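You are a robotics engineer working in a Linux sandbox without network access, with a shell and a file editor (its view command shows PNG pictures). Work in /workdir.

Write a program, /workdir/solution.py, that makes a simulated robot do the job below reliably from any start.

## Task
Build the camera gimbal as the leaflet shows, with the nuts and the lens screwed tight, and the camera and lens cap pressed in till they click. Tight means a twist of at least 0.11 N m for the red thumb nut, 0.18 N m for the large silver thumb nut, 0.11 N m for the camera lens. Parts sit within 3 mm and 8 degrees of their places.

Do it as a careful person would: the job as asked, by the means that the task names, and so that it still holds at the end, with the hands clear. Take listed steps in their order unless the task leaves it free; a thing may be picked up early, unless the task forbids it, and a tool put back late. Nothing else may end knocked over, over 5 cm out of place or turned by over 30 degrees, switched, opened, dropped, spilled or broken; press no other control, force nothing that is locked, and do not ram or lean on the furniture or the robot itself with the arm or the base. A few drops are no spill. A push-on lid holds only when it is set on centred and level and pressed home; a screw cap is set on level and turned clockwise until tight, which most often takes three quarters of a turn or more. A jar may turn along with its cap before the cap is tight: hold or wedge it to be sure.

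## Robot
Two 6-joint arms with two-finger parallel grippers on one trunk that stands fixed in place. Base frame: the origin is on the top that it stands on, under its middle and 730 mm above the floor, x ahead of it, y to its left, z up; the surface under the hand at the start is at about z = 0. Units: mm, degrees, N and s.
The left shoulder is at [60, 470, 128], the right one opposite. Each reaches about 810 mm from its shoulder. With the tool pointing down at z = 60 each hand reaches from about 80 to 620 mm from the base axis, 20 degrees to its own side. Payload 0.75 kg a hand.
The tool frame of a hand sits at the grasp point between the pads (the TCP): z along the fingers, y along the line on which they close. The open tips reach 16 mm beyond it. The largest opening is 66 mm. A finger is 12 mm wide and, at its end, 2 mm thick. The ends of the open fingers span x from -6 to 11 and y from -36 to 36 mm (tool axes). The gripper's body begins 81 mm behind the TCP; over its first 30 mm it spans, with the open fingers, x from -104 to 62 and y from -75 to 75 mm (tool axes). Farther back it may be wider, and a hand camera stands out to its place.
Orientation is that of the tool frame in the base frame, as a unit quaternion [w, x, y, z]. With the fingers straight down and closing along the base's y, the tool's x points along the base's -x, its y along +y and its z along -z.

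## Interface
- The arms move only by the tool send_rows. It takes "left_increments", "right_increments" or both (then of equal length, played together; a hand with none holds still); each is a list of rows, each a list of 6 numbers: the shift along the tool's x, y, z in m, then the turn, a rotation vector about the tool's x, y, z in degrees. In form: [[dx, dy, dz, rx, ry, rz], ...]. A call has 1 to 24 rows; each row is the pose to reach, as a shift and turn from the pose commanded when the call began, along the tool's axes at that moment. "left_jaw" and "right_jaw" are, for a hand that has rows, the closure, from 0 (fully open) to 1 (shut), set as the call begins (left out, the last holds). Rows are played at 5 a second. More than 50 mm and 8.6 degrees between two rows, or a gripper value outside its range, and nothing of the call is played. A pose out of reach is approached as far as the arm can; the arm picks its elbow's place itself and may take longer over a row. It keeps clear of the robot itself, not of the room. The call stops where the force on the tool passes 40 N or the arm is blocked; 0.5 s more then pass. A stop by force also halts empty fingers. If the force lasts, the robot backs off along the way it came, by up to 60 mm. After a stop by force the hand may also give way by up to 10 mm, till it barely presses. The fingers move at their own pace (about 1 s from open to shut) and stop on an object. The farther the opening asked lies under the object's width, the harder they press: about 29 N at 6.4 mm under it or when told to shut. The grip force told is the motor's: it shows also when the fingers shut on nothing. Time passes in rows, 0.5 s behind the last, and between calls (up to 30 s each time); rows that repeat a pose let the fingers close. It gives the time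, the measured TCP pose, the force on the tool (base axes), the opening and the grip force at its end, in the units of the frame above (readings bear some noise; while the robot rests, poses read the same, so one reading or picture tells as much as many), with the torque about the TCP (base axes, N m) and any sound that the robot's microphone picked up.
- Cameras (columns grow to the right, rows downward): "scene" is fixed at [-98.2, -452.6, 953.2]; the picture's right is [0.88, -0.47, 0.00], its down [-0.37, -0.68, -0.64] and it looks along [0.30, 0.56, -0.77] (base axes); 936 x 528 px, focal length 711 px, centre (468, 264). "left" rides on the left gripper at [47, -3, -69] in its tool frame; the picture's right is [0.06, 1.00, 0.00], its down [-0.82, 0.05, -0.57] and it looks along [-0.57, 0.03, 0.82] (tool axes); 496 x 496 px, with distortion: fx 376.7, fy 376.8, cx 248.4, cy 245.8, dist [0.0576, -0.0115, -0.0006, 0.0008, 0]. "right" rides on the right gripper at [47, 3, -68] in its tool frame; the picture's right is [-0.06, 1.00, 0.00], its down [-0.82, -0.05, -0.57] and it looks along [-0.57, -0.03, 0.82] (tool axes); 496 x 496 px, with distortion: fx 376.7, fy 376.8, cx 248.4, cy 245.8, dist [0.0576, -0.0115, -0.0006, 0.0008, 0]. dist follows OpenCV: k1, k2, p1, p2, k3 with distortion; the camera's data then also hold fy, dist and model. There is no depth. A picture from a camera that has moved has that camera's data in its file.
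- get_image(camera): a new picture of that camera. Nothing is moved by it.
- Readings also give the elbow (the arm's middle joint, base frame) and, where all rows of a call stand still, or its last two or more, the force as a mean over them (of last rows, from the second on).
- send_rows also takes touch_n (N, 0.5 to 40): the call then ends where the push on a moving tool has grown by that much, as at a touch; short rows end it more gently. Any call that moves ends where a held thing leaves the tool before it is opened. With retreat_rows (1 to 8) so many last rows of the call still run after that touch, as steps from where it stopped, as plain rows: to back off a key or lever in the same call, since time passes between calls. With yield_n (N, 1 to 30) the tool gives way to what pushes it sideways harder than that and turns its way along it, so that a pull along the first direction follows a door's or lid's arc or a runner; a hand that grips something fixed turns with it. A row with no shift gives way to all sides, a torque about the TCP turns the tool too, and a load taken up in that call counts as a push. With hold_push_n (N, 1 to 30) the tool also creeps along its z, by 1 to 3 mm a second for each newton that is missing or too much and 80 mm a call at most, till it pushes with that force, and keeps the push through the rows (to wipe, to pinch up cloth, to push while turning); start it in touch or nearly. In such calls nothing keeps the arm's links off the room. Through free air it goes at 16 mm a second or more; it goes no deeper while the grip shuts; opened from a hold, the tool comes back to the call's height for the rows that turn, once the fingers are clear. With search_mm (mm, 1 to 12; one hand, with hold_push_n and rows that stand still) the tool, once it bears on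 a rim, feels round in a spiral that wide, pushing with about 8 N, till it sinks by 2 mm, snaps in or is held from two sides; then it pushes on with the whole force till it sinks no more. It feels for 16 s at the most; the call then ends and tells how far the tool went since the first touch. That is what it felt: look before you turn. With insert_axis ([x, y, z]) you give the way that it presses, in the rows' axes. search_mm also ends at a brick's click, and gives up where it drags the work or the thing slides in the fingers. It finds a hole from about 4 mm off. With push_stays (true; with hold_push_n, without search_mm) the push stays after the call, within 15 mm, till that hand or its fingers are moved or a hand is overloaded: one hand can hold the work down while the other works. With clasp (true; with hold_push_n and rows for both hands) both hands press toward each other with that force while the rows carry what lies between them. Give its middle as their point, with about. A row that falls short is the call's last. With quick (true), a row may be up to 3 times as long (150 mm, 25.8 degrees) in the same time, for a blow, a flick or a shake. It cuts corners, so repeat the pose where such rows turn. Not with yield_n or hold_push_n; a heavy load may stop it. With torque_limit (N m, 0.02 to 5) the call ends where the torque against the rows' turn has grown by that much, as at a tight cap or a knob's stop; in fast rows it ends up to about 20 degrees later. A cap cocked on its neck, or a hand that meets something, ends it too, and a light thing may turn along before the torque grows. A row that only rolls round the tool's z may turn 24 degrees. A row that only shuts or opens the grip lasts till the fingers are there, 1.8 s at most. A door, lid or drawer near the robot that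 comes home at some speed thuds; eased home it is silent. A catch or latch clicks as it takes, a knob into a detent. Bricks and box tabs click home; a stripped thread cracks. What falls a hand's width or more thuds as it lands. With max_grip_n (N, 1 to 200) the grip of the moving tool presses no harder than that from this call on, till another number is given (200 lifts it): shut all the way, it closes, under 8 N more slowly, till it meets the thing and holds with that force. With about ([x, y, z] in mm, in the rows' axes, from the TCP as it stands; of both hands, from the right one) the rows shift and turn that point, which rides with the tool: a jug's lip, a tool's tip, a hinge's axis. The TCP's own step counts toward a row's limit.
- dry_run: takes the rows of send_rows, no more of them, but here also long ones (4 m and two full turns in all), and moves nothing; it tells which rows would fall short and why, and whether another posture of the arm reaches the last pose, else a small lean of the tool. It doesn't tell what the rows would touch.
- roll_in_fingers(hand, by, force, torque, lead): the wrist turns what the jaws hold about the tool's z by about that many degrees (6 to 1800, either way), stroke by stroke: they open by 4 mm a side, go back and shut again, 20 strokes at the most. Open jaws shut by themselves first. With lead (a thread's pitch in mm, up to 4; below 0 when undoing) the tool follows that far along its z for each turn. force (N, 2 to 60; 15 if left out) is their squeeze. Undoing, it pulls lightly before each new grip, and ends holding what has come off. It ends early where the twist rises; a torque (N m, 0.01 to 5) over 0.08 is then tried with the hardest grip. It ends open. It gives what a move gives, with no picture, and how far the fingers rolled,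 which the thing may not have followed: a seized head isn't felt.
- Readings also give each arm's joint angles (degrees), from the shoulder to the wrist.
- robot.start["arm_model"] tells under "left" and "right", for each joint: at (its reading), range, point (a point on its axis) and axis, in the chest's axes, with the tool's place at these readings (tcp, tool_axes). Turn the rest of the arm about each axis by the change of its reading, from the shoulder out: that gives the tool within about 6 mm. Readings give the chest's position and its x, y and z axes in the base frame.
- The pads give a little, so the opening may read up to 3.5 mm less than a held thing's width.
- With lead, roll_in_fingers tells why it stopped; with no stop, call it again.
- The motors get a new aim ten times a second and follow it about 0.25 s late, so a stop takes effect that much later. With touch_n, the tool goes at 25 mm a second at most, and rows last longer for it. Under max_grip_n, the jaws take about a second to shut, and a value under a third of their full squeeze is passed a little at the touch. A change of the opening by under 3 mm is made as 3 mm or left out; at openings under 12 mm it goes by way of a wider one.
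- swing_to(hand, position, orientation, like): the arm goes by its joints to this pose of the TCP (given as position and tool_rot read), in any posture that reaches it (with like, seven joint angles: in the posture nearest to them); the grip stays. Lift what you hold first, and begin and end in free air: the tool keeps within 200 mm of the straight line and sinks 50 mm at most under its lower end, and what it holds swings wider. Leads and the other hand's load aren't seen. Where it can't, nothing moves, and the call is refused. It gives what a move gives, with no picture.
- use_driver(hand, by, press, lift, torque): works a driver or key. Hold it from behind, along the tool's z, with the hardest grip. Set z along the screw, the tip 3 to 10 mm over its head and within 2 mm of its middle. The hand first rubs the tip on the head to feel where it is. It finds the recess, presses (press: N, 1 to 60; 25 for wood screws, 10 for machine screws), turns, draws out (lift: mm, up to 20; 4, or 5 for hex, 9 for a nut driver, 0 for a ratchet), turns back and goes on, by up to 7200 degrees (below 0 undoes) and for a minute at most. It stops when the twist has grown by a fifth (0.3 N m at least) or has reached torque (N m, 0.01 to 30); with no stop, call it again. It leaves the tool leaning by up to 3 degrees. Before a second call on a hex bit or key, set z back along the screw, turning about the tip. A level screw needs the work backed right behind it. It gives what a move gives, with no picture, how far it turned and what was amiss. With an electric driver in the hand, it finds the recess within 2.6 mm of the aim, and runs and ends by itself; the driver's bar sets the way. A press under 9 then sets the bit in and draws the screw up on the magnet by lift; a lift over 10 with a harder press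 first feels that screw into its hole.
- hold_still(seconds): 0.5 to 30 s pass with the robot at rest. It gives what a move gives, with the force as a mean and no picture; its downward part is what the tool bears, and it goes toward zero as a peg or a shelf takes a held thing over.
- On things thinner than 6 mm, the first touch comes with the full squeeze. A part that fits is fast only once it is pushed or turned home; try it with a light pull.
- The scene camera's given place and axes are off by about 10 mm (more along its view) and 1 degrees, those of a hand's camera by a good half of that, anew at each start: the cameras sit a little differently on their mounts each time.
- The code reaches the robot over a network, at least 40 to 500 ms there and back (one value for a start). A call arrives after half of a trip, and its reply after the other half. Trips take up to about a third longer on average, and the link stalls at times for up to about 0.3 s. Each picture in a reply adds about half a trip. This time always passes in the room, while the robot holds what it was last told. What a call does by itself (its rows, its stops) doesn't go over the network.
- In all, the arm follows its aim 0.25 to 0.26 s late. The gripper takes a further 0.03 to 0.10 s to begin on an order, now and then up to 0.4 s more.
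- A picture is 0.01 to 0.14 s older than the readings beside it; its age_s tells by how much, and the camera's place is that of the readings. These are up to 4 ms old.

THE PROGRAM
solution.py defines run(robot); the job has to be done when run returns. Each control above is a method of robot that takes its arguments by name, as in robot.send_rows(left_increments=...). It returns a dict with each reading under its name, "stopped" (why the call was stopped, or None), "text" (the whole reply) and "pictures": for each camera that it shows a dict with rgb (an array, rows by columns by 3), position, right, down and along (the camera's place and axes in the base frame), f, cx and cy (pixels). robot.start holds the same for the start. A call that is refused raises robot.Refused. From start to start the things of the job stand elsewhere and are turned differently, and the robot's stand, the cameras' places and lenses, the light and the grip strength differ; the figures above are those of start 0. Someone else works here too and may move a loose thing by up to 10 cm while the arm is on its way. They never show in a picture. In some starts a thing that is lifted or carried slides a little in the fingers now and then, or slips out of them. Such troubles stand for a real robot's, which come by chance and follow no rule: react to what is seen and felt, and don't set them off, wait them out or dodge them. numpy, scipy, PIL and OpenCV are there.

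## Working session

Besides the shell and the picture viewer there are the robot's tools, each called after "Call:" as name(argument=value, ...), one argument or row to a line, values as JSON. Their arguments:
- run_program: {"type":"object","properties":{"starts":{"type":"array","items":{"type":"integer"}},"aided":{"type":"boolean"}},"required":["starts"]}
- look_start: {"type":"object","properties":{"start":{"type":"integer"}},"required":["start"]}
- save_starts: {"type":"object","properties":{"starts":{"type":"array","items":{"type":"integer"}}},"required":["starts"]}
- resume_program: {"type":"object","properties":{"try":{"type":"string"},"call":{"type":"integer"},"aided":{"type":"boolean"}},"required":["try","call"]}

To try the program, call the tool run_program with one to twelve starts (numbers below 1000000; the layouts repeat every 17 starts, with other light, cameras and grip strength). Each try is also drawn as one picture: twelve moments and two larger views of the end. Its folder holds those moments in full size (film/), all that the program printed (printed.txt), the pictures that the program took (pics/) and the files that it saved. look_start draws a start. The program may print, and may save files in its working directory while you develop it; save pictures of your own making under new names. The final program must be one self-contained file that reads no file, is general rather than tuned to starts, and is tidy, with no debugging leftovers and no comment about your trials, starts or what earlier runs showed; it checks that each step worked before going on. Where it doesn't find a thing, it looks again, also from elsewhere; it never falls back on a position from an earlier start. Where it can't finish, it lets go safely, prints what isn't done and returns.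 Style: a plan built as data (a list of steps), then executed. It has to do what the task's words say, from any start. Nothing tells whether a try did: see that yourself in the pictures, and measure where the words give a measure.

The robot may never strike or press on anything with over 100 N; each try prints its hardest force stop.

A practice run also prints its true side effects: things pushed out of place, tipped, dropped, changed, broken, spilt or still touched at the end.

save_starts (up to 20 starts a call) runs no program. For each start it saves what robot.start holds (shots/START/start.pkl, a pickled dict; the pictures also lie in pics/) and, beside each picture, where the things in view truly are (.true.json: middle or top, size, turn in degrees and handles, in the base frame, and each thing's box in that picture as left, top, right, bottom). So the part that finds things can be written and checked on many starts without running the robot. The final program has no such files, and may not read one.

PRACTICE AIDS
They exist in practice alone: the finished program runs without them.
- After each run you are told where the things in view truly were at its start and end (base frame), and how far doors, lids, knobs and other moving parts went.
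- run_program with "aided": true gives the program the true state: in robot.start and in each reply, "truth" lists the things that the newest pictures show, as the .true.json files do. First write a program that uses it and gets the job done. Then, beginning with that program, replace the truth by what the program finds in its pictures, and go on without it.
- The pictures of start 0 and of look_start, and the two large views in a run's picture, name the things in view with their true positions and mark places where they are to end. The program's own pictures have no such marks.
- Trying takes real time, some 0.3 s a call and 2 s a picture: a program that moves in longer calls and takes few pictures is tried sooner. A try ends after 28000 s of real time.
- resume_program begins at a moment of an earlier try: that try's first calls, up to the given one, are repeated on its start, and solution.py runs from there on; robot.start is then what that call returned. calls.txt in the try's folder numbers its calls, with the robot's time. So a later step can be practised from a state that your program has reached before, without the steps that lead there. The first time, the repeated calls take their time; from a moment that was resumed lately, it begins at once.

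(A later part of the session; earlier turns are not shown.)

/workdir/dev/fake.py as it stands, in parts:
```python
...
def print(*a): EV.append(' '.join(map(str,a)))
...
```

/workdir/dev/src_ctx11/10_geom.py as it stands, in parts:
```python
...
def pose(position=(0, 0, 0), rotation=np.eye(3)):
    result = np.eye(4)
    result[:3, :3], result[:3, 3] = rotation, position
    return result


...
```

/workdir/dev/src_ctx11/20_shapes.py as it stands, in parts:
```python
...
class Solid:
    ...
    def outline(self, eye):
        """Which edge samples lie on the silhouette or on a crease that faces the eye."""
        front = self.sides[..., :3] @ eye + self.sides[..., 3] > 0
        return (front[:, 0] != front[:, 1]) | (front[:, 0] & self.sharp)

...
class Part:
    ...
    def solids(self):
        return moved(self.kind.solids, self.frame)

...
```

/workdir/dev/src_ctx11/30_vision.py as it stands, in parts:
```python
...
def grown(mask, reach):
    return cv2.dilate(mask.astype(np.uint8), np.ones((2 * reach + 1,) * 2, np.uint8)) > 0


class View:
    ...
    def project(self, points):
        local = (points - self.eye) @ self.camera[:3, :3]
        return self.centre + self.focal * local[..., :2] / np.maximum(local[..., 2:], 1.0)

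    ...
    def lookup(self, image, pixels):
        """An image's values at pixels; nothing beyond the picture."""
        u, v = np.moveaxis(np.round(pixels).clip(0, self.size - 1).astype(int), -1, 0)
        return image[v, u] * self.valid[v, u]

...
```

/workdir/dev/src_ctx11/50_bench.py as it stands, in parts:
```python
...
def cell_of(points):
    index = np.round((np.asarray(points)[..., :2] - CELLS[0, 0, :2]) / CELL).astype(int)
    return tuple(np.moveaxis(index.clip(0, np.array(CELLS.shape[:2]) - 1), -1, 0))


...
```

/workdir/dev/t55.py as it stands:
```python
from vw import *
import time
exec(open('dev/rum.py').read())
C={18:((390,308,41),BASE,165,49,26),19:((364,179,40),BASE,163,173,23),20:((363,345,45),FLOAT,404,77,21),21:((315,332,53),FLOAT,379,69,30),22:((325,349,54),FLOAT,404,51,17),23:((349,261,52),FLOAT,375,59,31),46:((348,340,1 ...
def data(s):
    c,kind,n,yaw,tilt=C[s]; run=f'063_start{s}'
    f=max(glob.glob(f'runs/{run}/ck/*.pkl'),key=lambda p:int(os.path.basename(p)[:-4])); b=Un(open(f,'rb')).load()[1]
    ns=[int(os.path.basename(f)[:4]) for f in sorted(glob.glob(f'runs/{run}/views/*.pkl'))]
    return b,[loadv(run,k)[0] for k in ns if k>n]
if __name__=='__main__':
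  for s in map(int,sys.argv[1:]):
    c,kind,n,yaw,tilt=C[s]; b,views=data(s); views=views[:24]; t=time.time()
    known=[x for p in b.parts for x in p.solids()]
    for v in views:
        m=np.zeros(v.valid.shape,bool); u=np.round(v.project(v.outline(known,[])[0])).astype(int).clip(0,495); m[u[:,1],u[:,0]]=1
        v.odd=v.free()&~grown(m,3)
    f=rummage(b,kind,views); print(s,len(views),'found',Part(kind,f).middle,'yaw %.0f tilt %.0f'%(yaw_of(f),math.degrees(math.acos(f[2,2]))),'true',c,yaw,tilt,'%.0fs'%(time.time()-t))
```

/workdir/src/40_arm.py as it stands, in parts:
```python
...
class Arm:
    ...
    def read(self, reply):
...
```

```bash
cd /workdir && cat src/50_bench.py src/90_plan.py
```

```text
# ---------------------------------------------------------------- keeping clear of things

CELL = 6.0
CELLS = np.array([[(x, y, 0) for y in np.arange(-690, 690, CELL)] for x in np.arange(0, 750, CELL)])
POLE = lathe([(58, 0), (58, 60), (42, 120), (42, 420)], facets=16)


def cell_of(points):
    index = np.round((np.asarray(points)[..., :2] - CELLS[0, 0, :2]) / CELL).astype(int)
    return tuple(np.moveaxis(index.clip(0, np.array(CELLS.shape[:2]) - 1), -1, 0))


def footprint(part):
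    """The cells under a part."""
    corners = np.array(cell_of(apply(part.frame, part.kind.hull.corners))[::-1], np.int32).T
    return cv2.fillConvexPoly(np.zeros(CELLS.shape[:2], np.uint8), cv2.convexHull(corners), 1) > 0


class Bench:
    """What stands on the table: the parts that are found, the kinds of those that aren't, and other things."""

    def __init__(self, robot):
        self.builder = Arm(robot, "left")
        self.arms = self.builder, Arm(robot, "right")
        self.gimbal, self.stack, self.last_seen, self.strays = None, {}, {}, []
        self.setbacks, self.dice = 0, np.random.default_rng(1)
        self.parts, self.missing = [], [kind for kind, count in KIT.items() for _ in range(count)]
        self.open_mat = np.zeros(CELLS.shape[:2], bool)
        self.clutter = np.zeros((0, 3))

    def add(self, part):
        self.missing.remove(part.kind.upright)
        self.parts.append(part)
        if part.kind.upright.grips is BASE.grips:  # the mounting plate, with whatever is built on it
            self.gimbal = part
        self.clutter = self.clutter[~grown(footprint(part), 3)[cell_of(self.clutter)]]

    def lose(self, part):
        if part in self.parts:
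            self.parts.remove(part)
            self.missing.append(part.kind.upright)
            self.strays.append(part.kind.upright)
            self.last_seen[part.kind.upright] = part.middle

    def ranked(self, options, cost):
        """The options whose cost is finite, cheapest first; setbacks stir the order, so that no mistake repeats."""
        costs = np.array([cost(option) for option in options]) + self.dice.normal(0, 1.5 * self.setbacks, len(options))
        return [options[index] for index in np.argsort(costs) if costs[index] < math.inf]

    def enter(self, name, part):
        """Notes a part as fitted to the gimbal, in the gimbal's frame; or, with None, that it is not."""
        self.stack = {key: value for key, value in {**self.stack, name: part}.items() if value}
        solids = [solid for fitted in self.stack.values() for solid in fitted.solids()]
        self.gimbal.kind = Kind("gimbal", None, 360, BASE.grips, BASE.solids + solids)

    def chart(self, views):
        """Maps where the mat is free and what else stands on it."""
        levels = np.arange(0, 300, 12.0)
        voxels = CELLS[:, :, None] + levels[:, None] * [0, 0, 1]
        carved, taken = np.zeros(voxels.shape[:3], bool), np.zeros_like(self.open_mat)
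        known = [solid for part in self.parts for solid in part.solids()]
        for view in views:
            pixels, free = view.project(voxels), view.free(known)
            near = np.linalg.norm(CELLS - view.eye, axis=2) < 2.3 * view.eye[2]
            carved |= view.lookup(free & ~grown(~view.bare, 1), pixels) & (voxels[..., 2] < view.eye[2] - 20)
            taken |= view.lookup(free & ~view.bare, pixels[:, :, 0]) & near
        under_parts = np.any([grown(footprint(part), 3) for part in self.parts], axis=0)
        under_robot = np.any([np.linalg.norm((CELLS - centre)[..., :2], axis=2) < radius
                              for centre, radius in [(0, 80)] + [(arm.shoulder, 135) for arm in self.arms]], axis=0)
        taken &= ~(carved[..., 0] | under_parts | under_robot) & (CELLS[..., 0] > 70)
        self.open_mat = (carved[..., 0] | under_parts) & ~under_robot
        # Space that is only seen against other things can't be carved. So shallow things count as low,
        # deep ones as no steeper than a leaning board, and what lies beside the mat as a wall.
        deep, run = binary_opening(taken, np.ones((22, 1))), np.zeros(taken.shape)
        for row in range(1, len(run)):
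            run[row] = (run[row - 1] + CELL) * deep[row]
        filled = taken[..., None] & ~carved & (levels < np.where(deep, 25 + 2.1 * run, 75)[..., None])
        filled[:, self.open_mat.sum(axis=0) < 12] = True
        filled[(self.open_mat.sum(axis=1) < 12) & (CELLS[:, 0, 0] > 300)] = True
        self.clutter = voxels[filled & ~binary_erosion(filled, border_value=1)]

    def room(self, *ignored):
        """For each cell, how far the mat round it is free."""
        free = self.open_mat.copy()
        for part in self.parts:
            free &= part in ignored or ~footprint(part)
        return CELL * distance_transform_edt(free)

    def obstacles(self, *ignored):
        return np.concatenate([apply(part.frame, part.kind.cloud) for part in self.parts if part not in ignored]
                              + [POLE.samples[::2], self.clutter])

    def neighbours(self, part):
        """The solids of the other parts that may hide some of this one."""
        return [solid for other in self.parts if other not in [part] + [arm.held for arm in self.arms]
                and np.linalg.norm(other.middle - part.middle) < other.kind.radius + part.kind.radius + 50
                for solid in other.solids()]


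def clearance(tool, body, obstacles):
    """The least distance between a body that rides on the tool and the things round it."""
    near = apply(inverse(tool), obstacles[(abs(obstacles - tool[:3, 3]) < 230).all(axis=1)])
    return min(solid.distance(near).min(initial=99) for solid in body)


def body_of(arm, opening=None):
    load = [arm.held.kind.hull.moved(arm.hold)] if arm.held else []
    return fingers(arm.opening if opening is None else opening) + HOUSING + load


def joint_path(stops):
    """Joint angles in short steps through the stops."""
    path = []
    for start, end in zip(stops, stops[1:]):
        count = int((abs(end - start) / [4, 4, 5, 7, 7, 7.5]).max()) + 1
        path += list(np.linspace(start, end, count + 1)[1:]) if abs(end - start).max() > 0.01 else []
    return path or [stops[-1]]


def ways(bench, arm, tool):
    """The paths to a pose that keep clear of everything, the most direct first."""
    body, obstacles = body_of(arm), bench.obstacles(arm.held)
    corners = np.concatenate([solid.corners for solid in body])
    ends = arm.tool, tool
    gaps = [clearance(end, body, obstacles) - 2 for end in ends]
    bottoms = [apply(end, corners)[:, 2].min() for end in ends]

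    def passable(joints):
        here = arm.tool_at(joints)
        needed = min(20, *[gap + 0.1 * distances(here[:3, 3], end[:3, 3]) for gap, end in zip(gaps, ends)])
        off_the_table = apply(here, corners)[:, 2].min() > min(25, *bottoms) - 3
        return off_the_table and arm.allows(joints, 4) and clearance(here, body, obstacles) >= needed

    blind = (bench.missing or not arm.held) and distances(ends[0][:3, 3], ends[1][:3, 3]) > 60
    lowest = max(kind.height for kind in [YOKE, *bench.missing]) + 8 if blind else 25
    levels = [lowest] + [level for level in (45, 70, 100, 130, 160, 190) if level > max(lowest, min(bottoms))]
    for detour, level, reach in itertools.product(range(3), levels, (600, 520, 450)):
        tops = []
        for end, bottom in zip(ends, bottoms):
            distance, direction = arm.bearing(wrist_of(end))
            shift = rot_z(direction) @ [np.clip(distance, 215, reach) - distance, 0, max(0, level - bottom)]
            tops.append(arm.joints_to(pose(shift) @ end))
        in_the_open = [np.r_[-arm.sign * np.clip(-arm.sign * top[0], 25, 55), top[1:]] for top in tops]
        between = ([], in_the_open, [arm.joints_to(station(arm, *PARK))])[detour]
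        path = joint_path([arm.joints, tops[0], *between, tops[1], arm.joints_to(tool)])
        if all(map(passable, path[1:])):
            yield path


def route(bench, arm, tool, then=()):
    """A way to a pose from which the arm can go on to further poses, or None."""
    for path in itertools.islice(ways(bench, arm, tool), 0, 7, 3):
        if arm.can_follow(path + [arm.joints_to(further) for further in then]):
            return path
    return None


def travel(bench, arm, tool, **options):
    path = route(bench, arm, tool)
    if path is None:
        raise Setback(f"no free way for the {arm.side} hand")
    stopped = arm.follow(path, **options)
    if stopped:
        raise Setback(f"the {arm.side} hand was stopped on its way: {stopped}")


# ---------------------------------------------------------------- the plan

Step = namedtuple("Step", "text action arguments")
MIDDLE = (0, 0)
TRIES = 12


def slide_on(*fitting):
    return [Step(f"put on the {fitting[0]}", set_on, [Fitting(*fitting)])]


def screw_on(*fitting, seat, pitch, torque):
    tighten = Step(f"tighten the {fitting[0]}", screw_tight, [Fitting(*fitting), seat, pitch, torque])
    return slide_on(*fitting) + [tighten]


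def press_in(*fitting, seat, opening):
    press = Step(f"press the {fitting[0]} home", press_home, [Fitting(*fitting), seat, opening])
    return slide_on(*fitting) + [press]


def make_plan():
    corners = list(enumerate(STUDS, 1))
    plan = [Step("find the parts", survey, []), Step("set out the mounting plate", set_up_site, [])]
    for number, at in corners:
        plan += slide_on(f"blue damper {number}", BLUE, at, [47], 6, column(at, 2.8, 7), (0, 0, 33))
    plan += slide_on("floating plate", FLOAT, MIDDLE, [47], 22, column(MIDDLE, 64, 23), None)
    for number, at in corners:
        plan += slide_on(f"white damper {number}", WHITE, at, [47], 26, column(at, 2.8, 27), (0, 0, 33))
    for number, at in corners:
        plan += screw_on(f"red thumb nut {number}", RED, at, [47], 42.5, column(at, 10, 32), (0, 0, 38),
                         seat=38, pitch=0.8, torque=0.11)
    plan += slide_on("pan motor", MOTOR, MIDDLE, [51.5, 45.5], 26, column(MIDDLE, 8, 27), (20, 0, 45))
    plan += slide_on("yoke", YOKE, MIDDLE, [62, 51.5], 46, column(MIDDLE, 22, 27), (20, 0, 45))
    plan += screw_on("silver thumb nut", SILVER, MIDDLE, [62], 59.2, column(MIDDLE, 4.5, 53), (0, 0, 55),
                     seat=52, pitch=1.25, torque=0.18)
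    plan += press_in("camera", CAMERA, MIDDLE, [92], 77, column(MIDDLE, 51, 53), (0, 55, 40),
                     seat=76, opening=38)
    plan += screw_on("lens", LENS, MIDDLE, [120], 116.7, column(MIDDLE, 13, 113), (20, 0, 45),
                     seat=114, pitch=0.8, torque=0.11)
    plan += press_in("lens cap", CAP, MIDDLE, [144], 138.6, column(MIDDLE, 19, 115), (20, 0, 45),
                     seat=137.5, opening=16)
    return plan


def free_hands(bench):
    """Brings both hands, empty, up and out of the way; what they still hold goes back near where it stood."""
    for arm in sorted(bench.arms, key=lambda arm: arm.tool[2, 3]):
        arm.relax()
        arm.adrift, part = True, arm.held
        if part and arm.opening < 0.4 * arm.grip.width:
            part.frame, arm.held = standing(arm.tool), None
        if not arm.held:
            arm.set_jaws(min(FULL_OPENING, arm.opening + 8))
        if arm.tool[2, 3] < 180:
            arm.slide(backed(arm.tool, 50), pace=8)
        if arm.held:
            places = free_places(bench, arm, distances(CELLS, arm.source[:3, 3]))
            put_down(bench, arm, itertools.chain(places, [arm.source] * (part.kind is part.kind.upright)))
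        if part:
            bench.lose(part)


def attempt(bench, step, failures):
    """Does a step, afresh after each setback; tells whether it got done."""
    for bench.setbacks in range(TRIES):
        try:
            if bench.setbacks:
                free_hands(bench)
                round_up(bench)
            step.action(bench, *step.arguments)
            return True
        except failures as failure:
            print(f"{step.text}: {failure}")
    return False


def withdraw(bench):
    free_hands(bench)
    for arm in bench.arms:
        park(bench, arm)


def run(robot):
    bench, plan, failures = Bench(robot), make_plan(), (Setback, robot.Refused, ValueError)
    undone = list(itertools.dropwhile(lambda step: attempt(bench, step, failures), plan))
    attempt(bench, Step("take the hands away", withdraw, []), failures)
    print("Not done: " + "; ".join(step.text for step in undone) if undone else "The gimbal is built.")
```

```bash
cd /workdir && cat src/30_vision.py
```

```text
# ---------------------------------------------------------------- pictures

def chroma(rgb):
    """Log red and log blue against green, which shadows leave alone, and log green."""
    light = np.log(cv2.GaussianBlur(rgb.astype(np.float32), (0, 0), 0.7) + 6)
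    return light[..., 0] - light[..., 1], light[..., 2] - light[..., 1], light[..., 1]


def mat_colour(pictures):
    """The commonest hue among the well-lit pixels."""
    rgb = np.concatenate([picture[::4, ::4] for picture in pictures])
    red, blue, green = chroma(rgb)
    lit = green > np.percentile(green, 40)
    counts, reds, blues = np.histogram2d(red[lit], blue[lit], bins=50, range=[[-1.5, 0.5], [-1, 1]])
    i, j = np.unravel_index(cv2.GaussianBlur(counts, (0, 0), 1.0).argmax(), counts.shape)
    return np.median(rgb[lit & (abs(red - reds[i] - 0.02) < 0.12) & (abs(blue - blues[j] - 0.02) < 0.12)], axis=0)


def grown(mask, reach):
    return cv2.dilate(mask.astype(np.uint8), np.ones((2 * reach + 1,) * 2, np.uint8)) > 0


class View:
    """An undistorted picture of a hand camera, with the arm's state when it was taken."""

    def __init__(self, arm, picture):
        self.arm, self.joints, self.opening = arm, arm.joints, arm.opening
        self.load = moved(arm.held.kind.solids, arm.tool @ arm.hold) if arm.held else []
        self.focal = np.array([picture["f"], picture["fy"]])
        self.centre = np.array([picture["cx"], picture["cy"]])
        lens = np.array([[self.focal[0], 0, self.centre[0]], [0, self.focal[1], self.centre[1]], [0, 0, 1]])
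        self.size = np.array(picture["rgb"].shape[1::-1])
        maps = cv2.initUndistortRectifyMap(lens, np.array(picture["dist"], float), None, lens,
                                           tuple(map(int, self.size)), cv2.CV_32FC1)
        self.rgb = cv2.remap(np.asarray(picture["rgb"], np.uint8), *maps, cv2.INTER_CUBIC,
                             borderMode=cv2.BORDER_REPLICATE)
        self.valid = (maps[0] > 2) & (maps[0] < self.size[0] - 3) & (maps[1] > 2) & (maps[1] < self.size[1] - 3)
        self.locate()

    def locate(self, level=0.0):
        """Places the camera by the arm's present calibration, with heights counted from a level."""
        self.tool = raised(self.arm.tool_at(self.joints), -level)
        self.camera = self.tool @ self.arm.mount
        self.eye = self.camera[:3, 3]

    def project(self, points):
        local = (points - self.eye) @ self.camera[:3, :3]
        return self.centre + self.focal * local[..., :2] / np.maximum(local[..., 2:], 1.0)

    def on_level(self, pixels, height):
        """Where the rays of pixels meet a level plane."""
        pixels = np.asarray(pixels, float)
        rays = np.concatenate([(pixels - self.centre) / self.focal, np.ones_like(pixels[..., :1])], axis=-1)
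        rays = rays @ self.camera[:3, :3].T
        return self.eye + rays * (height - self.eye[2]) / np.minimum(rays[..., 2:], -1e-3)

    def lookup(self, image, pixels):
        """An image's values at pixels; nothing beyond the picture."""
        u, v = np.moveaxis(np.round(pixels).clip(0, self.size - 1).astype(int), -1, 0)
        return image[v, u] * self.valid[v, u]

    def fingers(self):
        return moved(fingers(self.opening), self.tool)

    def silhouette(self, solids, frame=np.eye(4)):
        mask = np.zeros(self.valid.shape, np.uint8)
        for solid in solids:
            points = apply(frame, solid.samples)
            points = points[(points - self.eye) @ self.camera[:3, 2] > 5]
            if len(points) > 2:
                outline = cv2.convexHull(np.round(self.project(points) * 8).astype(np.int32))
                cv2.fillConvexPoly(mask, outline, 1, shift=3)
        return mask.astype(bool)

    def free(self, blockers=()):
        """The pixels that neither the fingers nor the blockers cover."""
        return self.valid & ~grown(self.silhouette(self.fingers() + list(blockers)), 4)

    @cached_property
    def tints(self):
        """The picture's chroma against the mat's."""
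        mat = np.log(self.arm.mat + 6)
        red, blue, green = chroma(self.rgb)
        return np.dstack([red - (mat[0] - mat[1]), blue - (mat[2] - mat[1]), green - mat[1]]).astype(np.float32)

    @cached_property
    def bare(self):
        """The pixels that show the mat."""
        red, blue, green = np.moveaxis(self.tints, 2, 0)
        bare = (red < 0.14) & (blue < 0.2) & (blue > -0.3)
        lit = bare & (green > -0.8)
        return bare & (green > (np.median(green[lit]) if lit.any() else 0) - 0.8)

    @cached_property
    def contrast(self):
        """Colour channels in which a shadow on the mat makes only a weak edge."""
        hue = self.arm.mat / np.linalg.norm(self.arm.mat)
        light = self.rgb @ hue
        return np.dstack([self.rgb - light[..., None] * hue, 0.2 * light]).astype(np.float32)

    @cached_property
    def grain(self):
        """For each pixel, the doubled direction of its edge as a complex number, up to 1 for a clear edge."""
        smooth = cv2.GaussianBlur(self.contrast, (0, 0), 1.0)
        slope = cv2.Sobel(smooth, -1, 1, 0, scale=1 / 8) + 1j * cv2.Sobel(smooth, -1, 0, 1, scale=1 / 8)
        doubled = (slope**2).sum(axis=2) / ((abs(slope)**2).sum(axis=2) + 1.5)
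        return cv2.GaussianBlur(doubled.real, (0, 0), 1.0) + 1j * cv2.GaussianBlur(doubled.imag, (0, 0), 1.0)

    def forget(self):
        for name in ("tints", "contrast", "grain"):
            self.__dict__.pop(name, None)

    def normals(self, points, tangents):
        along = self.project(points + 0.1 * tangents) - self.project(points)
        return along[..., ::-1] * [1, -1] / np.maximum(np.linalg.norm(along, axis=-1, keepdims=True), 1e-9)

    def agreement(self, points, tangents):
        """For each edge sample, how clearly the picture shows an edge there that runs its way."""
        normals = self.normals(points, tangents)
        return (self.lookup(self.grain, self.project(points)) * (normals[..., 0] - 1j * normals[..., 1])**2).real

    def edges(self, pixels, normals, span):
        """How far along its normal the nearest clear edge lies from each pixel, and its strength."""
        steps = np.arange(-span - 2, span + 2.01, 0.5)
        across = np.array([-1.5, -0.5, 0.5, 1.5])[:, None] * (normals[:, None, None, ::-1] * [-1, 1])
        probes = pixels[:, None, None] + steps[:, None, None] * normals[:, None, None] + across
        probes = probes.reshape(len(pixels), -1, 2).astype(np.float32)
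        profile = cv2.remap(self.contrast, probes, None, cv2.INTER_LINEAR, borderMode=cv2.BORDER_REPLICATE)
        profile = profile.reshape(len(pixels), len(steps), 4, -1).mean(axis=2)
        slope = 2 * np.linalg.norm(gaussian_filter1d(profile, 1.5, axis=1, order=1, mode="nearest"), axis=2)
        before, at, after, steps = slope[:, :-2], slope[:, 1:-1], slope[:, 2:], steps[1:-1]
        peaks = (at > before) & (at >= after) & (abs(steps) <= span)
        merit = peaks * (np.minimum(at, 6) * np.exp(-(steps / span)**2) + 0.01 * at)
        best = np.arange(len(pixels)), merit.argmax(axis=1)
        bulge = np.minimum(before[best] - 2 * at[best] + after[best], -1e-6)
        return steps[best[1]] + (0.25 * (before[best] - after[best]) / bulge).clip(-0.5, 0.5), at[best] * peaks[best]

    def outline(self, solids, blockers):
        """The edge samples of solids that this view can show, and their tangents."""
        chosen = [solid.outline(self.eye) for solid in solids]
        points = np.concatenate([solid.samples[c] for solid, c in zip(solids, chosen)])
        tangents = np.concatenate([solid.tangents[c] for solid, c in zip(solids, chosen)])
        owner = np.repeat(np.arange(len(solids)), [c.sum() for c in chosen])
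        shown = self.lookup(self.valid, self.project(points))
        for index, solid in enumerate(solids + blockers):
            tested = shown & (owner != index)
            shown[tested] = ~solid.hides(points[tested], self.eye, -0.05 if index < len(solids) else 0.8)
        return points[shown], tangents[shown]


# ---------------------------------------------------------------- fitting shapes to pictures

Fit = namedtuple("Fit", "frame quality samples")
FAIR_FIT, GOOD_FIT = 0.3, 0.5


def grid(*axes):
    """All steps over the given (span, pitch) of each of the six axes; 0 for an axis that stays."""
    values = [np.linspace(-axis[0], axis[0], 2 * math.ceil(axis[0] / axis[1]) + 1) if axis else [0] for axis in axes]
    return np.array(list(itertools.product(*values)))


def best_step(view, points, tangents, pivot, steps):
    """Of the steps about a pivot, the one that lays most edge samples on edges, as a motion."""
    few = slice(None, None, len(points) // 160 + 1)
    points, tangents = apply(inverse(pivot), points[few]), tangents[few] @ pivot[:3, :3]
    scores = []
    for some in np.array_split(steps, len(steps) // 500 + 1):
        turns = (pivot[:3, :3] @ Rotation.from_rotvec(some[:, 3:], degrees=True).as_matrix()).transpose(0, 2, 1)
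        places = points @ turns + apply(pivot, some[:, :3])[:, None]
        scores.append(view.agreement(places, tangents @ turns).mean(axis=1))
    doubt = ((steps / np.maximum(abs(steps).max(axis=0), 1e-9))**2).sum(axis=1)
    return pivot @ nudge(steps[np.argmax(np.concatenate(scores) * (1 - 0.05 * doubt))]) @ inverse(pivot)


def align(view, outline_at, pivot, spread, steps=None):
    """The motion that lays an outline on the picture's edges.

    outline_at gives the edge samples for a motion. spread is the motion's expected size along
    and about the pivot's axes, and steps are the motions to try first.
    """
    motion = np.eye(4)
    points, tangents = outline_at(motion)
    if steps is not None and len(points) >= 8:
        motion = best_step(view, points, tangents, pivot, steps)
    step, weights = difference(pivot, motion @ pivot), 1 / np.maximum(spread, 1e-3)**2
    for span in (5, 3, 2, 2):
        points, tangents = outline_at(motion)
        if len(points) < 8:
            return Fit(motion, 0.0, 0)
        pixels, normals = view.project(points), view.normals(points, tangents)
        offsets, strength = view.edges(pixels, normals, span)
        local = apply(inverse(motion @ pivot), points)
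        nudged = np.array([view.project(apply(pivot @ nudge(step + 0.05 * unit), local)) for unit in np.eye(6)])
        slopes = ((nudged - pixels) * normals).sum(axis=2).T / 0.05
        change = np.zeros(6)
        for _ in range(5):
            trust = (strength > 0.8) * np.minimum(1, strength / 3) / (1 + ((offsets - slopes @ change) * 3 / span)**2)
            trusted = slopes.T * trust
            change = np.linalg.solve(trusted @ slopes + np.diag(weights), trusted @ offsets - weights * step)
        step = step + change
        motion = pivot @ nudge(step) @ inverse(pivot)
    points, tangents = outline_at(motion)
    return Fit(motion, view.agreement(points, tangents).mean() if len(points) >= 8 else 0.0, len(points))


def fit(view, solids, frame, spread, steps=None, blockers=(), pivot=None, focus=None):
    """Where the picture shows solids that are expected at frame; only their edges inside focus count."""
    blockers = view.fingers() + list(blockers)

    def outline_at(motion):
        points, tangents = view.outline(moved(solids, motion @ frame), blockers)
        inside = slice(None) if focus is None else focus.moved(motion @ frame).distance(points) < 0
        return points[inside], tangents[inside]

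    found = align(view, outline_at, frame if pivot is None else pivot, np.array(spread, float), steps)
    return found._replace(frame=found.frame @ frame)
```

```bash
cd /workdir && cat src/20_shapes.py | sed -n 1,220p; cat dev/e32.py; cat dev/e31.py; cat dev/vw.py
```

```text
# ---------------------------------------------------------------- shapes

BOTH = (1, -1)


class Solid:
    """A convex body: its corners, its face planes and samples along its edges."""

    flat = False

    def __init__(self, corners, spacing=2.0):
        hull = ConvexHull(corners)
        self.corners = corners[hull.vertices]
        self.planes = np.unique(hull.equations.round(6), axis=0)
        face, k = np.nonzero(hull.neighbors > np.arange(len(hull.neighbors))[:, None])
        sides = np.stack([hull.equations[face], hull.equations[hull.neighbors[face, k]]], axis=1)
        bend = (sides[:, 0, :3] * sides[:, 1, :3]).sum(axis=1)
        start = corners[hull.simplices[face, (k + 1) % 3]]
        along = corners[hull.simplices[face, (k + 2) % 3]] - start
        length = np.linalg.norm(along, axis=1)
        counts = np.maximum(1, np.round(length / spacing)).astype(int) * ((bend < 0.9999) & (length > 0.3))
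        edge = np.repeat(np.arange(len(counts)), counts)
        share = np.concatenate([(np.arange(n) + 0.5) / n for n in counts if n])
        self.samples = start[edge] + share[:, None] * along[edge]
        self.tangents = along[edge] / length[edge, None]
        self.sides, self.sharp = sides[edge], bend[edge] < 0.6

    def moved(self, frame):
        other, back = copy.copy(self), inverse(frame)
        other.corners, other.samples = apply(frame, self.corners), apply(frame, self.samples)
        other.tangents = self.tangents @ frame[:3, :3].T
        other.planes, other.sides = self.planes @ back, self.sides @ back
        return other

    def outline(self, eye):
        """Which edge samples lie on the silhouette or on a crease that faces the eye."""
        front = self.sides[..., :3] @ eye + self.sides[..., 3] > 0
        return (front[:, 0] != front[:, 1]) | (front[:, 0] & self.sharp)

    def distance(self, points):
        """How far points lie outside, at least."""
        return (points @ self.planes[:, :3].T + self.planes[:, 3]).max(axis=1)

    def hides(self, points, eye, margin):
        near = points @ self.planes[:, :3].T + self.planes[:, 3] - margin
        far = self.planes[:, :3] @ eye + self.planes[:, 3] - margin
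        with np.errstate(divide="ignore", invalid="ignore"):
            crossing = near / (near - far)
        enters = np.where(far < near, crossing, 0).max(axis=1).clip(0, None)
        return enters < np.where(far > near, crossing, 1).min(axis=1).clip(None, 1)


def moved(solids, frame):
    return [solid.moved(frame) for solid in solids]


def corners_of(x, y, z):
    return np.array(list(itertools.product(x, y, z)), float)


def box(x, y, z):
    return Solid(corners_of(x, y, z))


def plate(x, y, z):
    """A box so thin that its creases can't be told from its silhouette."""
    solid = box(x, y, z)
    solid.sharp[:], solid.flat = False, True
    return solid


def lathe(profile, at=(0, 0), facets=32):
    """A round body from its (radius, height) profile."""
    angles = np.arange(facets) * 2 * np.pi / facets
    return Solid(np.array([(at[0] + radius * math.cos(a), at[1] + radius * math.sin(a), z)
                           for radius, z in profile for a in angles]))


def disc(radius, z, at=(0, 0)):
    """A hole or a glass, as it shows in a top face."""
    return lathe([(radius, z), (radius, z + 0.02)], at, 20)


def ring(radius, height, bore, bore_below):
    return [lathe([(radius, 0), (radius, height)]), disc(bore, height), disc(bore_below, -0.02)]


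def nut(radius, height, bore, collar):
    return [lathe([(radius, 3.3), (radius, height)]), lathe([(collar, 0), (collar, 3.3)]),
            disc(bore, height), disc(bore, -0.02)]


def damper(height, belt, bore):
    return [lathe([(7.55, 0), (9.2, belt), (9.2, height - belt), (7.55, height)]),
            disc(bore, height), disc(bore, -0.02)]


# Where the fingertips take a part: their middle, the width between them and the hand's
# yaws (None: any), all in the part's frame, and the squeeze in N.
Grip = namedtuple("Grip", "tips width yaws force")
FULL_SQUEEZE = 200


class Kind:
    """A kind of part, standing on its foot at the origin.

    tint is its mean colour against the mat's, period the turn about z after which it looks the
    same (0: round), and face what of it stands out from the mat, if the rest is a mirror. It can
    be fitted when held by one of its grips; the spare ones serve only to move it. Each posture
    that it may fall into is a kind of its own, whose fit to a picture is weighed against its clarity.
    """

    def __init__(self, name, tint, period, grips, solids, face=None, spare=()):
        self.name, self.tint, self.period, self.grips, self.solids = name, tint, period, grips, solids
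        self.face, self.spare = face or solids, list(spare)
        self.upright, self.postures, self.twin, self.clarity, self.askew = self, [self], None, 1.0, False
        self.hull = Solid(np.concatenate([solid.corners for solid in solids]))
        self.height, self.radius = self.hull.corners[:, 2].max(), np.hypot(*self.hull.corners[:, :2].T).max()
        points = np.concatenate([solid.samples for solid in solids])
        self.cloud = points[np.unique(np.round(points / 4), axis=0, return_index=True)[1]]


STUDS = [(46 * a, 36 * b) for a in BOTH for b in BOTH]
DIAGONAL = math.degrees(math.atan2(36, 46))


def stud(at, foot):
    return lathe([(2.5, foot), (2.5, 46.4), (2, 47)], at, 12)


BASE = Kind("mounting plate", (0.26, 0.18, -0.7), 180,
            [Grip((x, y, 20), 5, [DIAGONAL * np.sign(x * y) + 90 * s for s in BOTH], 29) for x, y in STUDS],
            [plate((-62, 62), (-50, 50), (0, 6))] + [stud(at, 6) for at in STUDS])
BLUE = Kind("blue damper", (-0.35, 0.62, -0.75), 0, [Grip((0, 0, 3), 18.4, None, 14)], damper(16, 5, 3.2))
WHITE = Kind("white damper", (0.28, 0.07, 0), 0, [Grip((0, 0, 2.5), 18.4, None, 14)], damper(12, 3.5, 3))
FLOAT = Kind("floating plate", (0.3, 0.15, -0.95), 180, [Grip((0, 0, 12), 15, [90, 270], 29)],
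             [plate((-56, 56), (-46, 46), (0, 4)), lathe([(7.5, 4), (7.5, 23.5)]), box((-5, 5), (-5, 5), (23.5, 29.5)),
              lathe([(4, 29.5), (4, 39), (3, 40)], facets=16)] + [disc(3.1, 4, at) for at in STUDS],
             spare=[Grip((0, 0, 12), 15, None, 29)])
RED = Kind("red thumb nut", (1.05, 0, -0.95), 0, [Grip((0, 0, 2.5), 20, None, FULL_SQUEEZE)], nut(10, 12, 2.8, 5.8))
MOTOR = Kind("pan motor", (0.48, -0.66, -0.35), 0, [Grip((0, 0, 6), 42, None, 29)], ring(21, 20, 7.8, 7.8))
YOKE = Kind("yoke", (0.12, 0.33, -0.75), 180, [Grip((43 * a, 0, 34), 10, [90, 270], 29) for a in BOTH],
            [box((-48, 48), (-14, 14), (0, 6)), box((-5.3, 5.3), (-5.3, 5.3), (6, 6.02))]
            + [box((38 * a, 48 * a), (-14, 14), (6, 50)) for a in BOTH]
            + [box((38 * a, 48 * a), (8.5 * b, 14 * b), (50, 66)) for a in BOTH for b in BOTH],
            spare=[Grip((0, 0, 2), 28, [0, 180], 29)])
SILVER = Kind("silver thumb nut", (0.26, 0.13, -0.05), 0, [Grip((0, 0, 2.5), 26, None, FULL_SQUEEZE)],
              nut(13, 13, 4.3, 7.8), [lathe([(13, 10), (13, 13)])])
CAMERA = Kind("camera", (0.28, 0.12, -0.25), 180, [Grip((0, 0, 18), 44, [0, 180], 29)],
              [Solid(np.r_[corners_of((-28, 28), (-20.5, 20.5), (1.5, 36.5)),
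                           corners_of((-26.5, 26.5), (-22, 22), (1.5, 36.5)),
                           corners_of((-26.5, 26.5), (-20.5, 20.5), (0, 38))]),
               lathe([(12, 38), (12, 42.8), (10.8, 44)]), disc(9.3, 44)]
              + [box((28 * a, 48 * a), (-8, 8), (20, 36)) for a in BOTH],
              spare=[Grip((0, 0, 39.5), 24, None, 29)])
LENS = Kind("lens", (0.18, 0.18, -1.15), 0, [Grip((0, 0, 11), 36, None, 29)], ring(18, 30, 14.7, 12.4))
CAP = Kind("lens cap", (0.82, -0.55, -0.3), 0, [Grip((0, 0, 2.5), 42.8, None, 25)],
           [lathe([(21.4, 0), (21.4, 10)]), disc(18.5, -0.02)])
KIT = {BASE: 1, BLUE: 4, FLOAT: 1, WHITE: 4, RED: 4, MOTOR: 1, YOKE: 1, SILVER: 1, CAMERA: 1, LENS: 1, CAP: 1}

TURNING_LEAN = 42


def laid_down(kind, rotation):
    """The pose in which a part that is turned so rests on the table at the origin."""
    corners = kind.hull.corners @ rotation.T
    return pose(-(corners.min(axis=0) + corners.max(axis=0) * [1, 1, 0]) / [2, 2, 1], rotation)


def toppled(kind, period, grips, tint=None, yaw=0, clarity=0.73):
    """Adds the posture that a kind has when it has fallen over toward x.

    The hand undoes that fall by changing its lean; tumble is the frame that then gets put on the table.
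    """
    rotation = rot_y(90) @ rot_z(yaw)
    spare = [grip._replace(yaws=[180]) for grip in grips if period == 360]
    solids = moved(kind.solids, laid_down(kind, rotation))
    other = Kind(kind.name, tint or kind.tint, period, grips, solids, spare=spare)
    other.upright, other.righted, other.clarity = kind.upright, kind, clarity
    other.tumble = inverse(laid_down(other, rotation.T @ rot_y(90 - 2 * TURNING_LEAN)))
    kind.upright.postures.append(other)
    return other


def on_its_side(kind, period):
    grip = kind.grips[0]
    return toppled(kind, period, [grip._replace(tips=(0, 0, kind.radius - 4.5), yaws=list(range(0, 360, period)))])


def one_way(kind, tint_below=None):
    """Adds the postures of a round part whose ends differ; a posture's twin has the ends swapped."""
    side = on_its_side(kind, 360)
    kind.twin = toppled(side, 0, kind.grips, tint_below, clarity=1.15)
    kind.twin.twin, side.twin = kind, side


def propped(kind):
    """Adds the posture of a part that has fallen onto some small thing, and that stands again once it is moved."""
    other = Kind(kind.name, kind.tint, kind.period, [], kind.solids, spare=kind.grips + kind.spare)
    other.upright, other.askew, other.clarity = kind, True, 1.25
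    kind.postures.append(other)


for broad in (BASE, FLOAT, MOTOR, YOKE, CAMERA, CAP):
    propped(broad)
on_its_side(BLUE, 180)
on_its_side(WHITE, 180)
one_way(RED)
one_way(SILVER)
one_way(MOTOR, (0.3, 0.05, 0))
one_way(LENS, (0.28, 0.11, -1.5))
one_way(CAP)
toppled(YOKE, 360, [Grip((-5, 43 * a, 9.5), 10, [0], 29) for a in BOTH], yaw=90)
toppled(CAMERA, 360, [Grip((-12, 0, 31), 56, [0], 29)], yaw=90, clarity=1.15)

# The hand, in the tool frame.
TIPS = np.array([3.1, 0.0, 16.1])
FULL_OPENING = 66.0
DROPS={18:('find the parts',BASE,(30,10)),19:('find the parts',BASE,(-20,40)),
 20:('put on the blue damper 4',FLOAT,(25,3)),21:('put on the blue damper 4',FLOAT,(45,20)),22:('put on the blue damper 4',FLOAT,(5,40)),23:('put on the blue damper 4',FLOAT,(-70,10)),
 25:('tighten the red thumb nut 4',MOTOR,(20,5)),27:('tighten the red thumb nut 4',MOTOR,(-36,22)),
 34:('put on the pan motor',YOKE,(20,22)),43:('put on the pan motor',YOKE,(-45,5)),
 45:('tighten the silver thumb nut',CAMERA,(15,22)),46:('tighten the silver thumb nut',CAMERA,(-40,12))}
def drop(bench,kind,at):
    arm=bench.builder; under=locate(bench,FLOAT) if kind is BASE else bench.gimbal
    fetch(bench,kind); part=arm.held
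    F=[under.frame@pose((*at,under.kind.height+22),rot_z(y+17)) for y in range(0,360,30)]
    obs=bench.obstacles(part)
    for f in bench.ranked(F,lambda f:awkwardness(arm,f@inverse(arm.hold),40,60,obs)):
        if route(bench,arm,f@inverse(arm.hold)): break
    travel(bench,arm,f@inverse(arm.hold)); let_go(arm,50); bench.lose(part)
def run(robot):
    bench,done=begin(robot,None); DBG['bench']=bench
    after,kind,at=DROPS[START]; play(bench,None,after,8)
    if not attempt(bench,Step('drop',drop,[kind,at]),(Setback,)): return
    save_state(bench,after); print('DROPPED at',DBG['robot'].n)
    names=[s.text for s in make_plan()]
    play(bench,after,names[names.index(after)+1],2) if False else None
    global TRIES; TRIES=1
    bench.setbacks=0
    try: round_up(bench)
    except Setback as e: print(e)
    print('missing',[k.name for k in bench.missing],true(NAMES.get(kind.name,kind.name)))
    save_state(bench,after)
    if not bench.missing: play(bench,after,names[names.index(after)+1],3)
def run(robot):
    now=robot.start
    bench,done=begin(robot,'059_start121/542'); DBG['bench']=bench
    for arm in bench.arms: arm.read(now); arm.aim=arm.joints; arm.adrift=True
    bench.last_seen[FLOAT]=np.array([400.,220,20]); bench.last_seen[BLUE]=np.array([321.,200,8])
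    def step(bench):
        if BLUE in bench.missing: uncover(bench,BLUE)
        print('search',search(bench,BLUE))
    print(attempt(bench,Step('uncover',step,[]),(Setback,)))
# loads kept views: from vw import *; v,truth,tag,parts=loadv('043_start13',463)
import glob,os,sys,pickle
exec(''.join(open(f).read() for f in sorted(glob.glob('/workdir/src/*.py'))))
np.set_printoptions(suppress=True,precision=2,linewidth=220); cv2.setNumThreads(1)
def pname(k): return k.name+('/%d'%k.upright.postures.index(k) if k is not k.upright and k in k.upright.postures else '')
KINDS={pname(p):p for k in KIT for p in k.postures}
class R: Refused=ZeroDivisionError
class Un(pickle.Unpickler):
    def persistent_load(s,k): return R if k=='robot' else BASE.grips if k=='grips' else globals()[k[6:]] if k.startswith('class ') else KINDS[k]
    def find_class(s,m,n): return globals()[n] if n in('Bench','Arm','Part','Kind','Solid','Grip','View') else super().find_class(m,n)
def loadv(run,n): return Un(open(f'/workdir/runs/{run}/views/{n:04d}.pkl','rb')).load()
def crop(v,p,r=40,size=240,label=''):
    u=v.project(np.array(p,float)); s=r*v.focal[0]/np.linalg.norm(np.array(p)-v.eye)
    M=np.array([[size/2/s,0,size/2-u[0]*size/2/s],[0,size/2/s,size/2-u[1]*size/2/s]])
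    im=cv2.warpAffine((255*(v.rgb[:,:,::-1]/255.)**.7).astype(np.uint8),M,(size,size),flags=cv2.INTER_CUBIC)
    cv2.putText(im,label,(3,14),0,.45,(255,255,255),1); return im
def sheet(ims,cols,path='/workdir/view/a.png'):
    ims=ims+[np.zeros_like(ims[0])]*(-len(ims)%cols)
    cv2.imwrite(path,np.vstack([np.hstack(ims[i:i+cols]) for i in range(0,len(ims),cols)]))
```

```bash
cd /workdir && cat > dev/rum.py <<'EOF'
def turns_of(poses):
    """The transposed rotations of poses that are given as a place, a tilt and a yaw."""
    tilts, yaws = (Rotation.from_rotvec(poses[:, 3:] * axes, degrees=True) for axes in ([1, 1, 0], [0, 0, 1]))
    return (tilts * yaws).inv().as_matrix()


def rummage(bench, kind, views):
    """Looks for a part that lies tilted on others, by trying out poses against all the views at once."""
    points, tangents = (np.concatenate([getattr(solid, name)[solid.outline([0, 0, 300])] for solid in kind.solids])
                        for name in ("samples", "tangents"))
    few = bench.dice.permutation(len(points))[:60]
    known = [solid for part in bench.parts for solid in part.solids()]
    gaps = [distance_transform_edt(view.bare & view.free()).astype(np.float32) for view in views]
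    sizes = np.array([[part.kind.radius + kind.radius] * 2 + [part.kind.height / 2, 35, 35, 180] for part in bench.parts])
    under = bench.dice.choice(len(sizes), 400000, p=sizes.prod(axis=1) / sizes.prod(axis=1).sum())
    poses = bench.dice.uniform(-1, 1, (len(under), 6)) * sizes[under]
    poses[:, :3] += np.array([part.middle for part in bench.parts])[under]
    places = points[few[:12]] @ turns_of(poses) + poses[:, None, :3]
    fine = bench.open_mat[cell_of(poses[:, :3])] & (places[..., 2].min(axis=1) > -3)
    poses, places = poses[fine], places[fine]
    for view, gap in zip(views, gaps):
        fine = view.lookup(gap, view.project(places)).max(axis=1) < 14
        poses, places = poses[fine], places[fine]
    print('  left',len(poses))
    poses = poses[:20000]
    for blur in np.geomspace(8, 1, 10):
        turns = turns_of(poses)
        total, seen = np.zeros(len(poses)), np.full(len(poses), 100.0)
        for view, gap in zip(views, gaps):
            free = view.valid
            some = view.lookup(free, view.project(poses[:, :3])) & (np.linalg.norm(poses[:, :3] - view.eye, axis=1) < 400)
            if not some.any(): continue
            grain = view.grain * view.odd
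            grain = cv2.GaussianBlur(grain.real, (0, 0), blur) + 1j * cv2.GaussianBlur(grain.imag, (0, 0), blur)
            places = points[few] @ turns[some] + poses[some, None, :3]
            normals, pixels = view.normals(places, tangents[few] @ turns[some]), view.project(places)
            merit = (view.lookup(grain, pixels) * (normals[..., 0] - 1j * normals[..., 1])**2).real * math.hypot(1, blur / 2)
            total[some] += (merit - (view.lookup(gap, pixels) / (2 * blur + 2)).clip(0, 1)**2).sum(axis=1)
            seen[some] += view.lookup(view.fr, pixels).sum(axis=1)
        order = np.argsort(-total / seen)
        best = poses[order[:150]]
        if blur in (8,1): print('  blur %.1f'%blur,(total/seen)[order[0]].round(2),seen[order[0]],best[0])
        poses = np.r_[best, np.repeat(best, 20, axis=0) + bench.dice.normal(0, 0.5 * blur, (3000, 6))]
    return pose(best[0, :3], turns_of(best[:1])[0].T)
EOF
python3 - <<'EOF'
s=open('/workdir/dev/t55.py').read()
s=s.replace("v.odd=v.free()&~grown(m,3)","v.fr=v.free(); v.odd=v.fr&~grown(m,3)")
open('/workdir/dev/t55.py','w').write(s)
EOF
(python3 dev/t55.py 18 19 20 21 > /tmp/a.txt 2>&1 & python3 dev/t55.py 22 23 46 > /tmp/b.txt 2>&1; wait); cat /tmp/a.txt /tmp/b.txt
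```

```text
  left 22715
  blur 8.0 0.42 683.0 [397.78 298.64   6.56  -5.51  -6.82  47.73]
  blur 1.0 0.43 680.0 [394.73 300.35  19.47 -16.62 -20.19  49.74]
18 24 found [386.73 306.93  40.56] yaw 50 tilt 26 true (390, 308, 41) 49 26 13s
  left 6768
  blur 8.0 0.39 654.0 [360.37 182.99  10.29  18.01  -2.33  -8.36]
  blur 1.0 0.41 654.0 [362.81 188.98  17.07  23.49  -2.46  -6.5 ]
19 24 found [361.83 179.61  38.6 ] yaw -6 tilt 24 true (364, 179, 40) 173 23 11s
  left 50014
  blur 8.0 0.1 624.0 [ 372.19  353.36   21.31    7.4   -16.47 -105.61]
  blur 1.0 0.4 675.0 [ 365.02  349.45   24.64   20.61   -5.29 -102.98]
20 24 found [363.22 342.42  43.28] yaw -103 tilt 21 true (363, 345, 45) 77 21 13s
  left 26032
  blur 8.0 0.25 569.0 [ 329.74  339.59   12.26   13.31   -3.09 -109.04]
  blur 1.0 0.41 550.0 [325.71 333.18  35.06   9.45 -28.24  65.32]
21 24 found [316.29 330.03  52.42] yaw 69 tilt 30 true (315, 332, 53) 69 30 11s
  left 58639
  blur 8.0 0.14 133.0 [328.5  -56.4   32.67  27.25  12.13 -53.1 ]
  blur 1.0 0.38 578.0 [ 323.62  349.02   34.7    11.43   12.19 -129.46]
22 24 found [327.81 345.08  53.85] yaw -130 tilt 17 true (325, 349, 54) 51 17 12s
  left 16712
  blur 8.0 0.22 665.0 [ 341.56  272.33   19.09   15.75   -3.71 -118.7 ]
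  blur 1.0 0.38 665.0 [341.67 274.49  34.26  30.95  -4.95  62.61]
23 24 found [340.03 264.22  51.35] yaw 60 tilt 31 true (349, 261, 52) 59 31 11s
  left 28903
  blur 8.0 0.27 509.0 [352.32 329.5  108.38 -20.84  -0.09 169.94]
  blur 1.0 0.47 491.0 [354.59 341.94 111.91  -0.28   0.26 -17.36]
46 24 found [354.69 342.05 133.92] yaw -17 tilt 0 true (348, 340, 134) -17 0 13s
```

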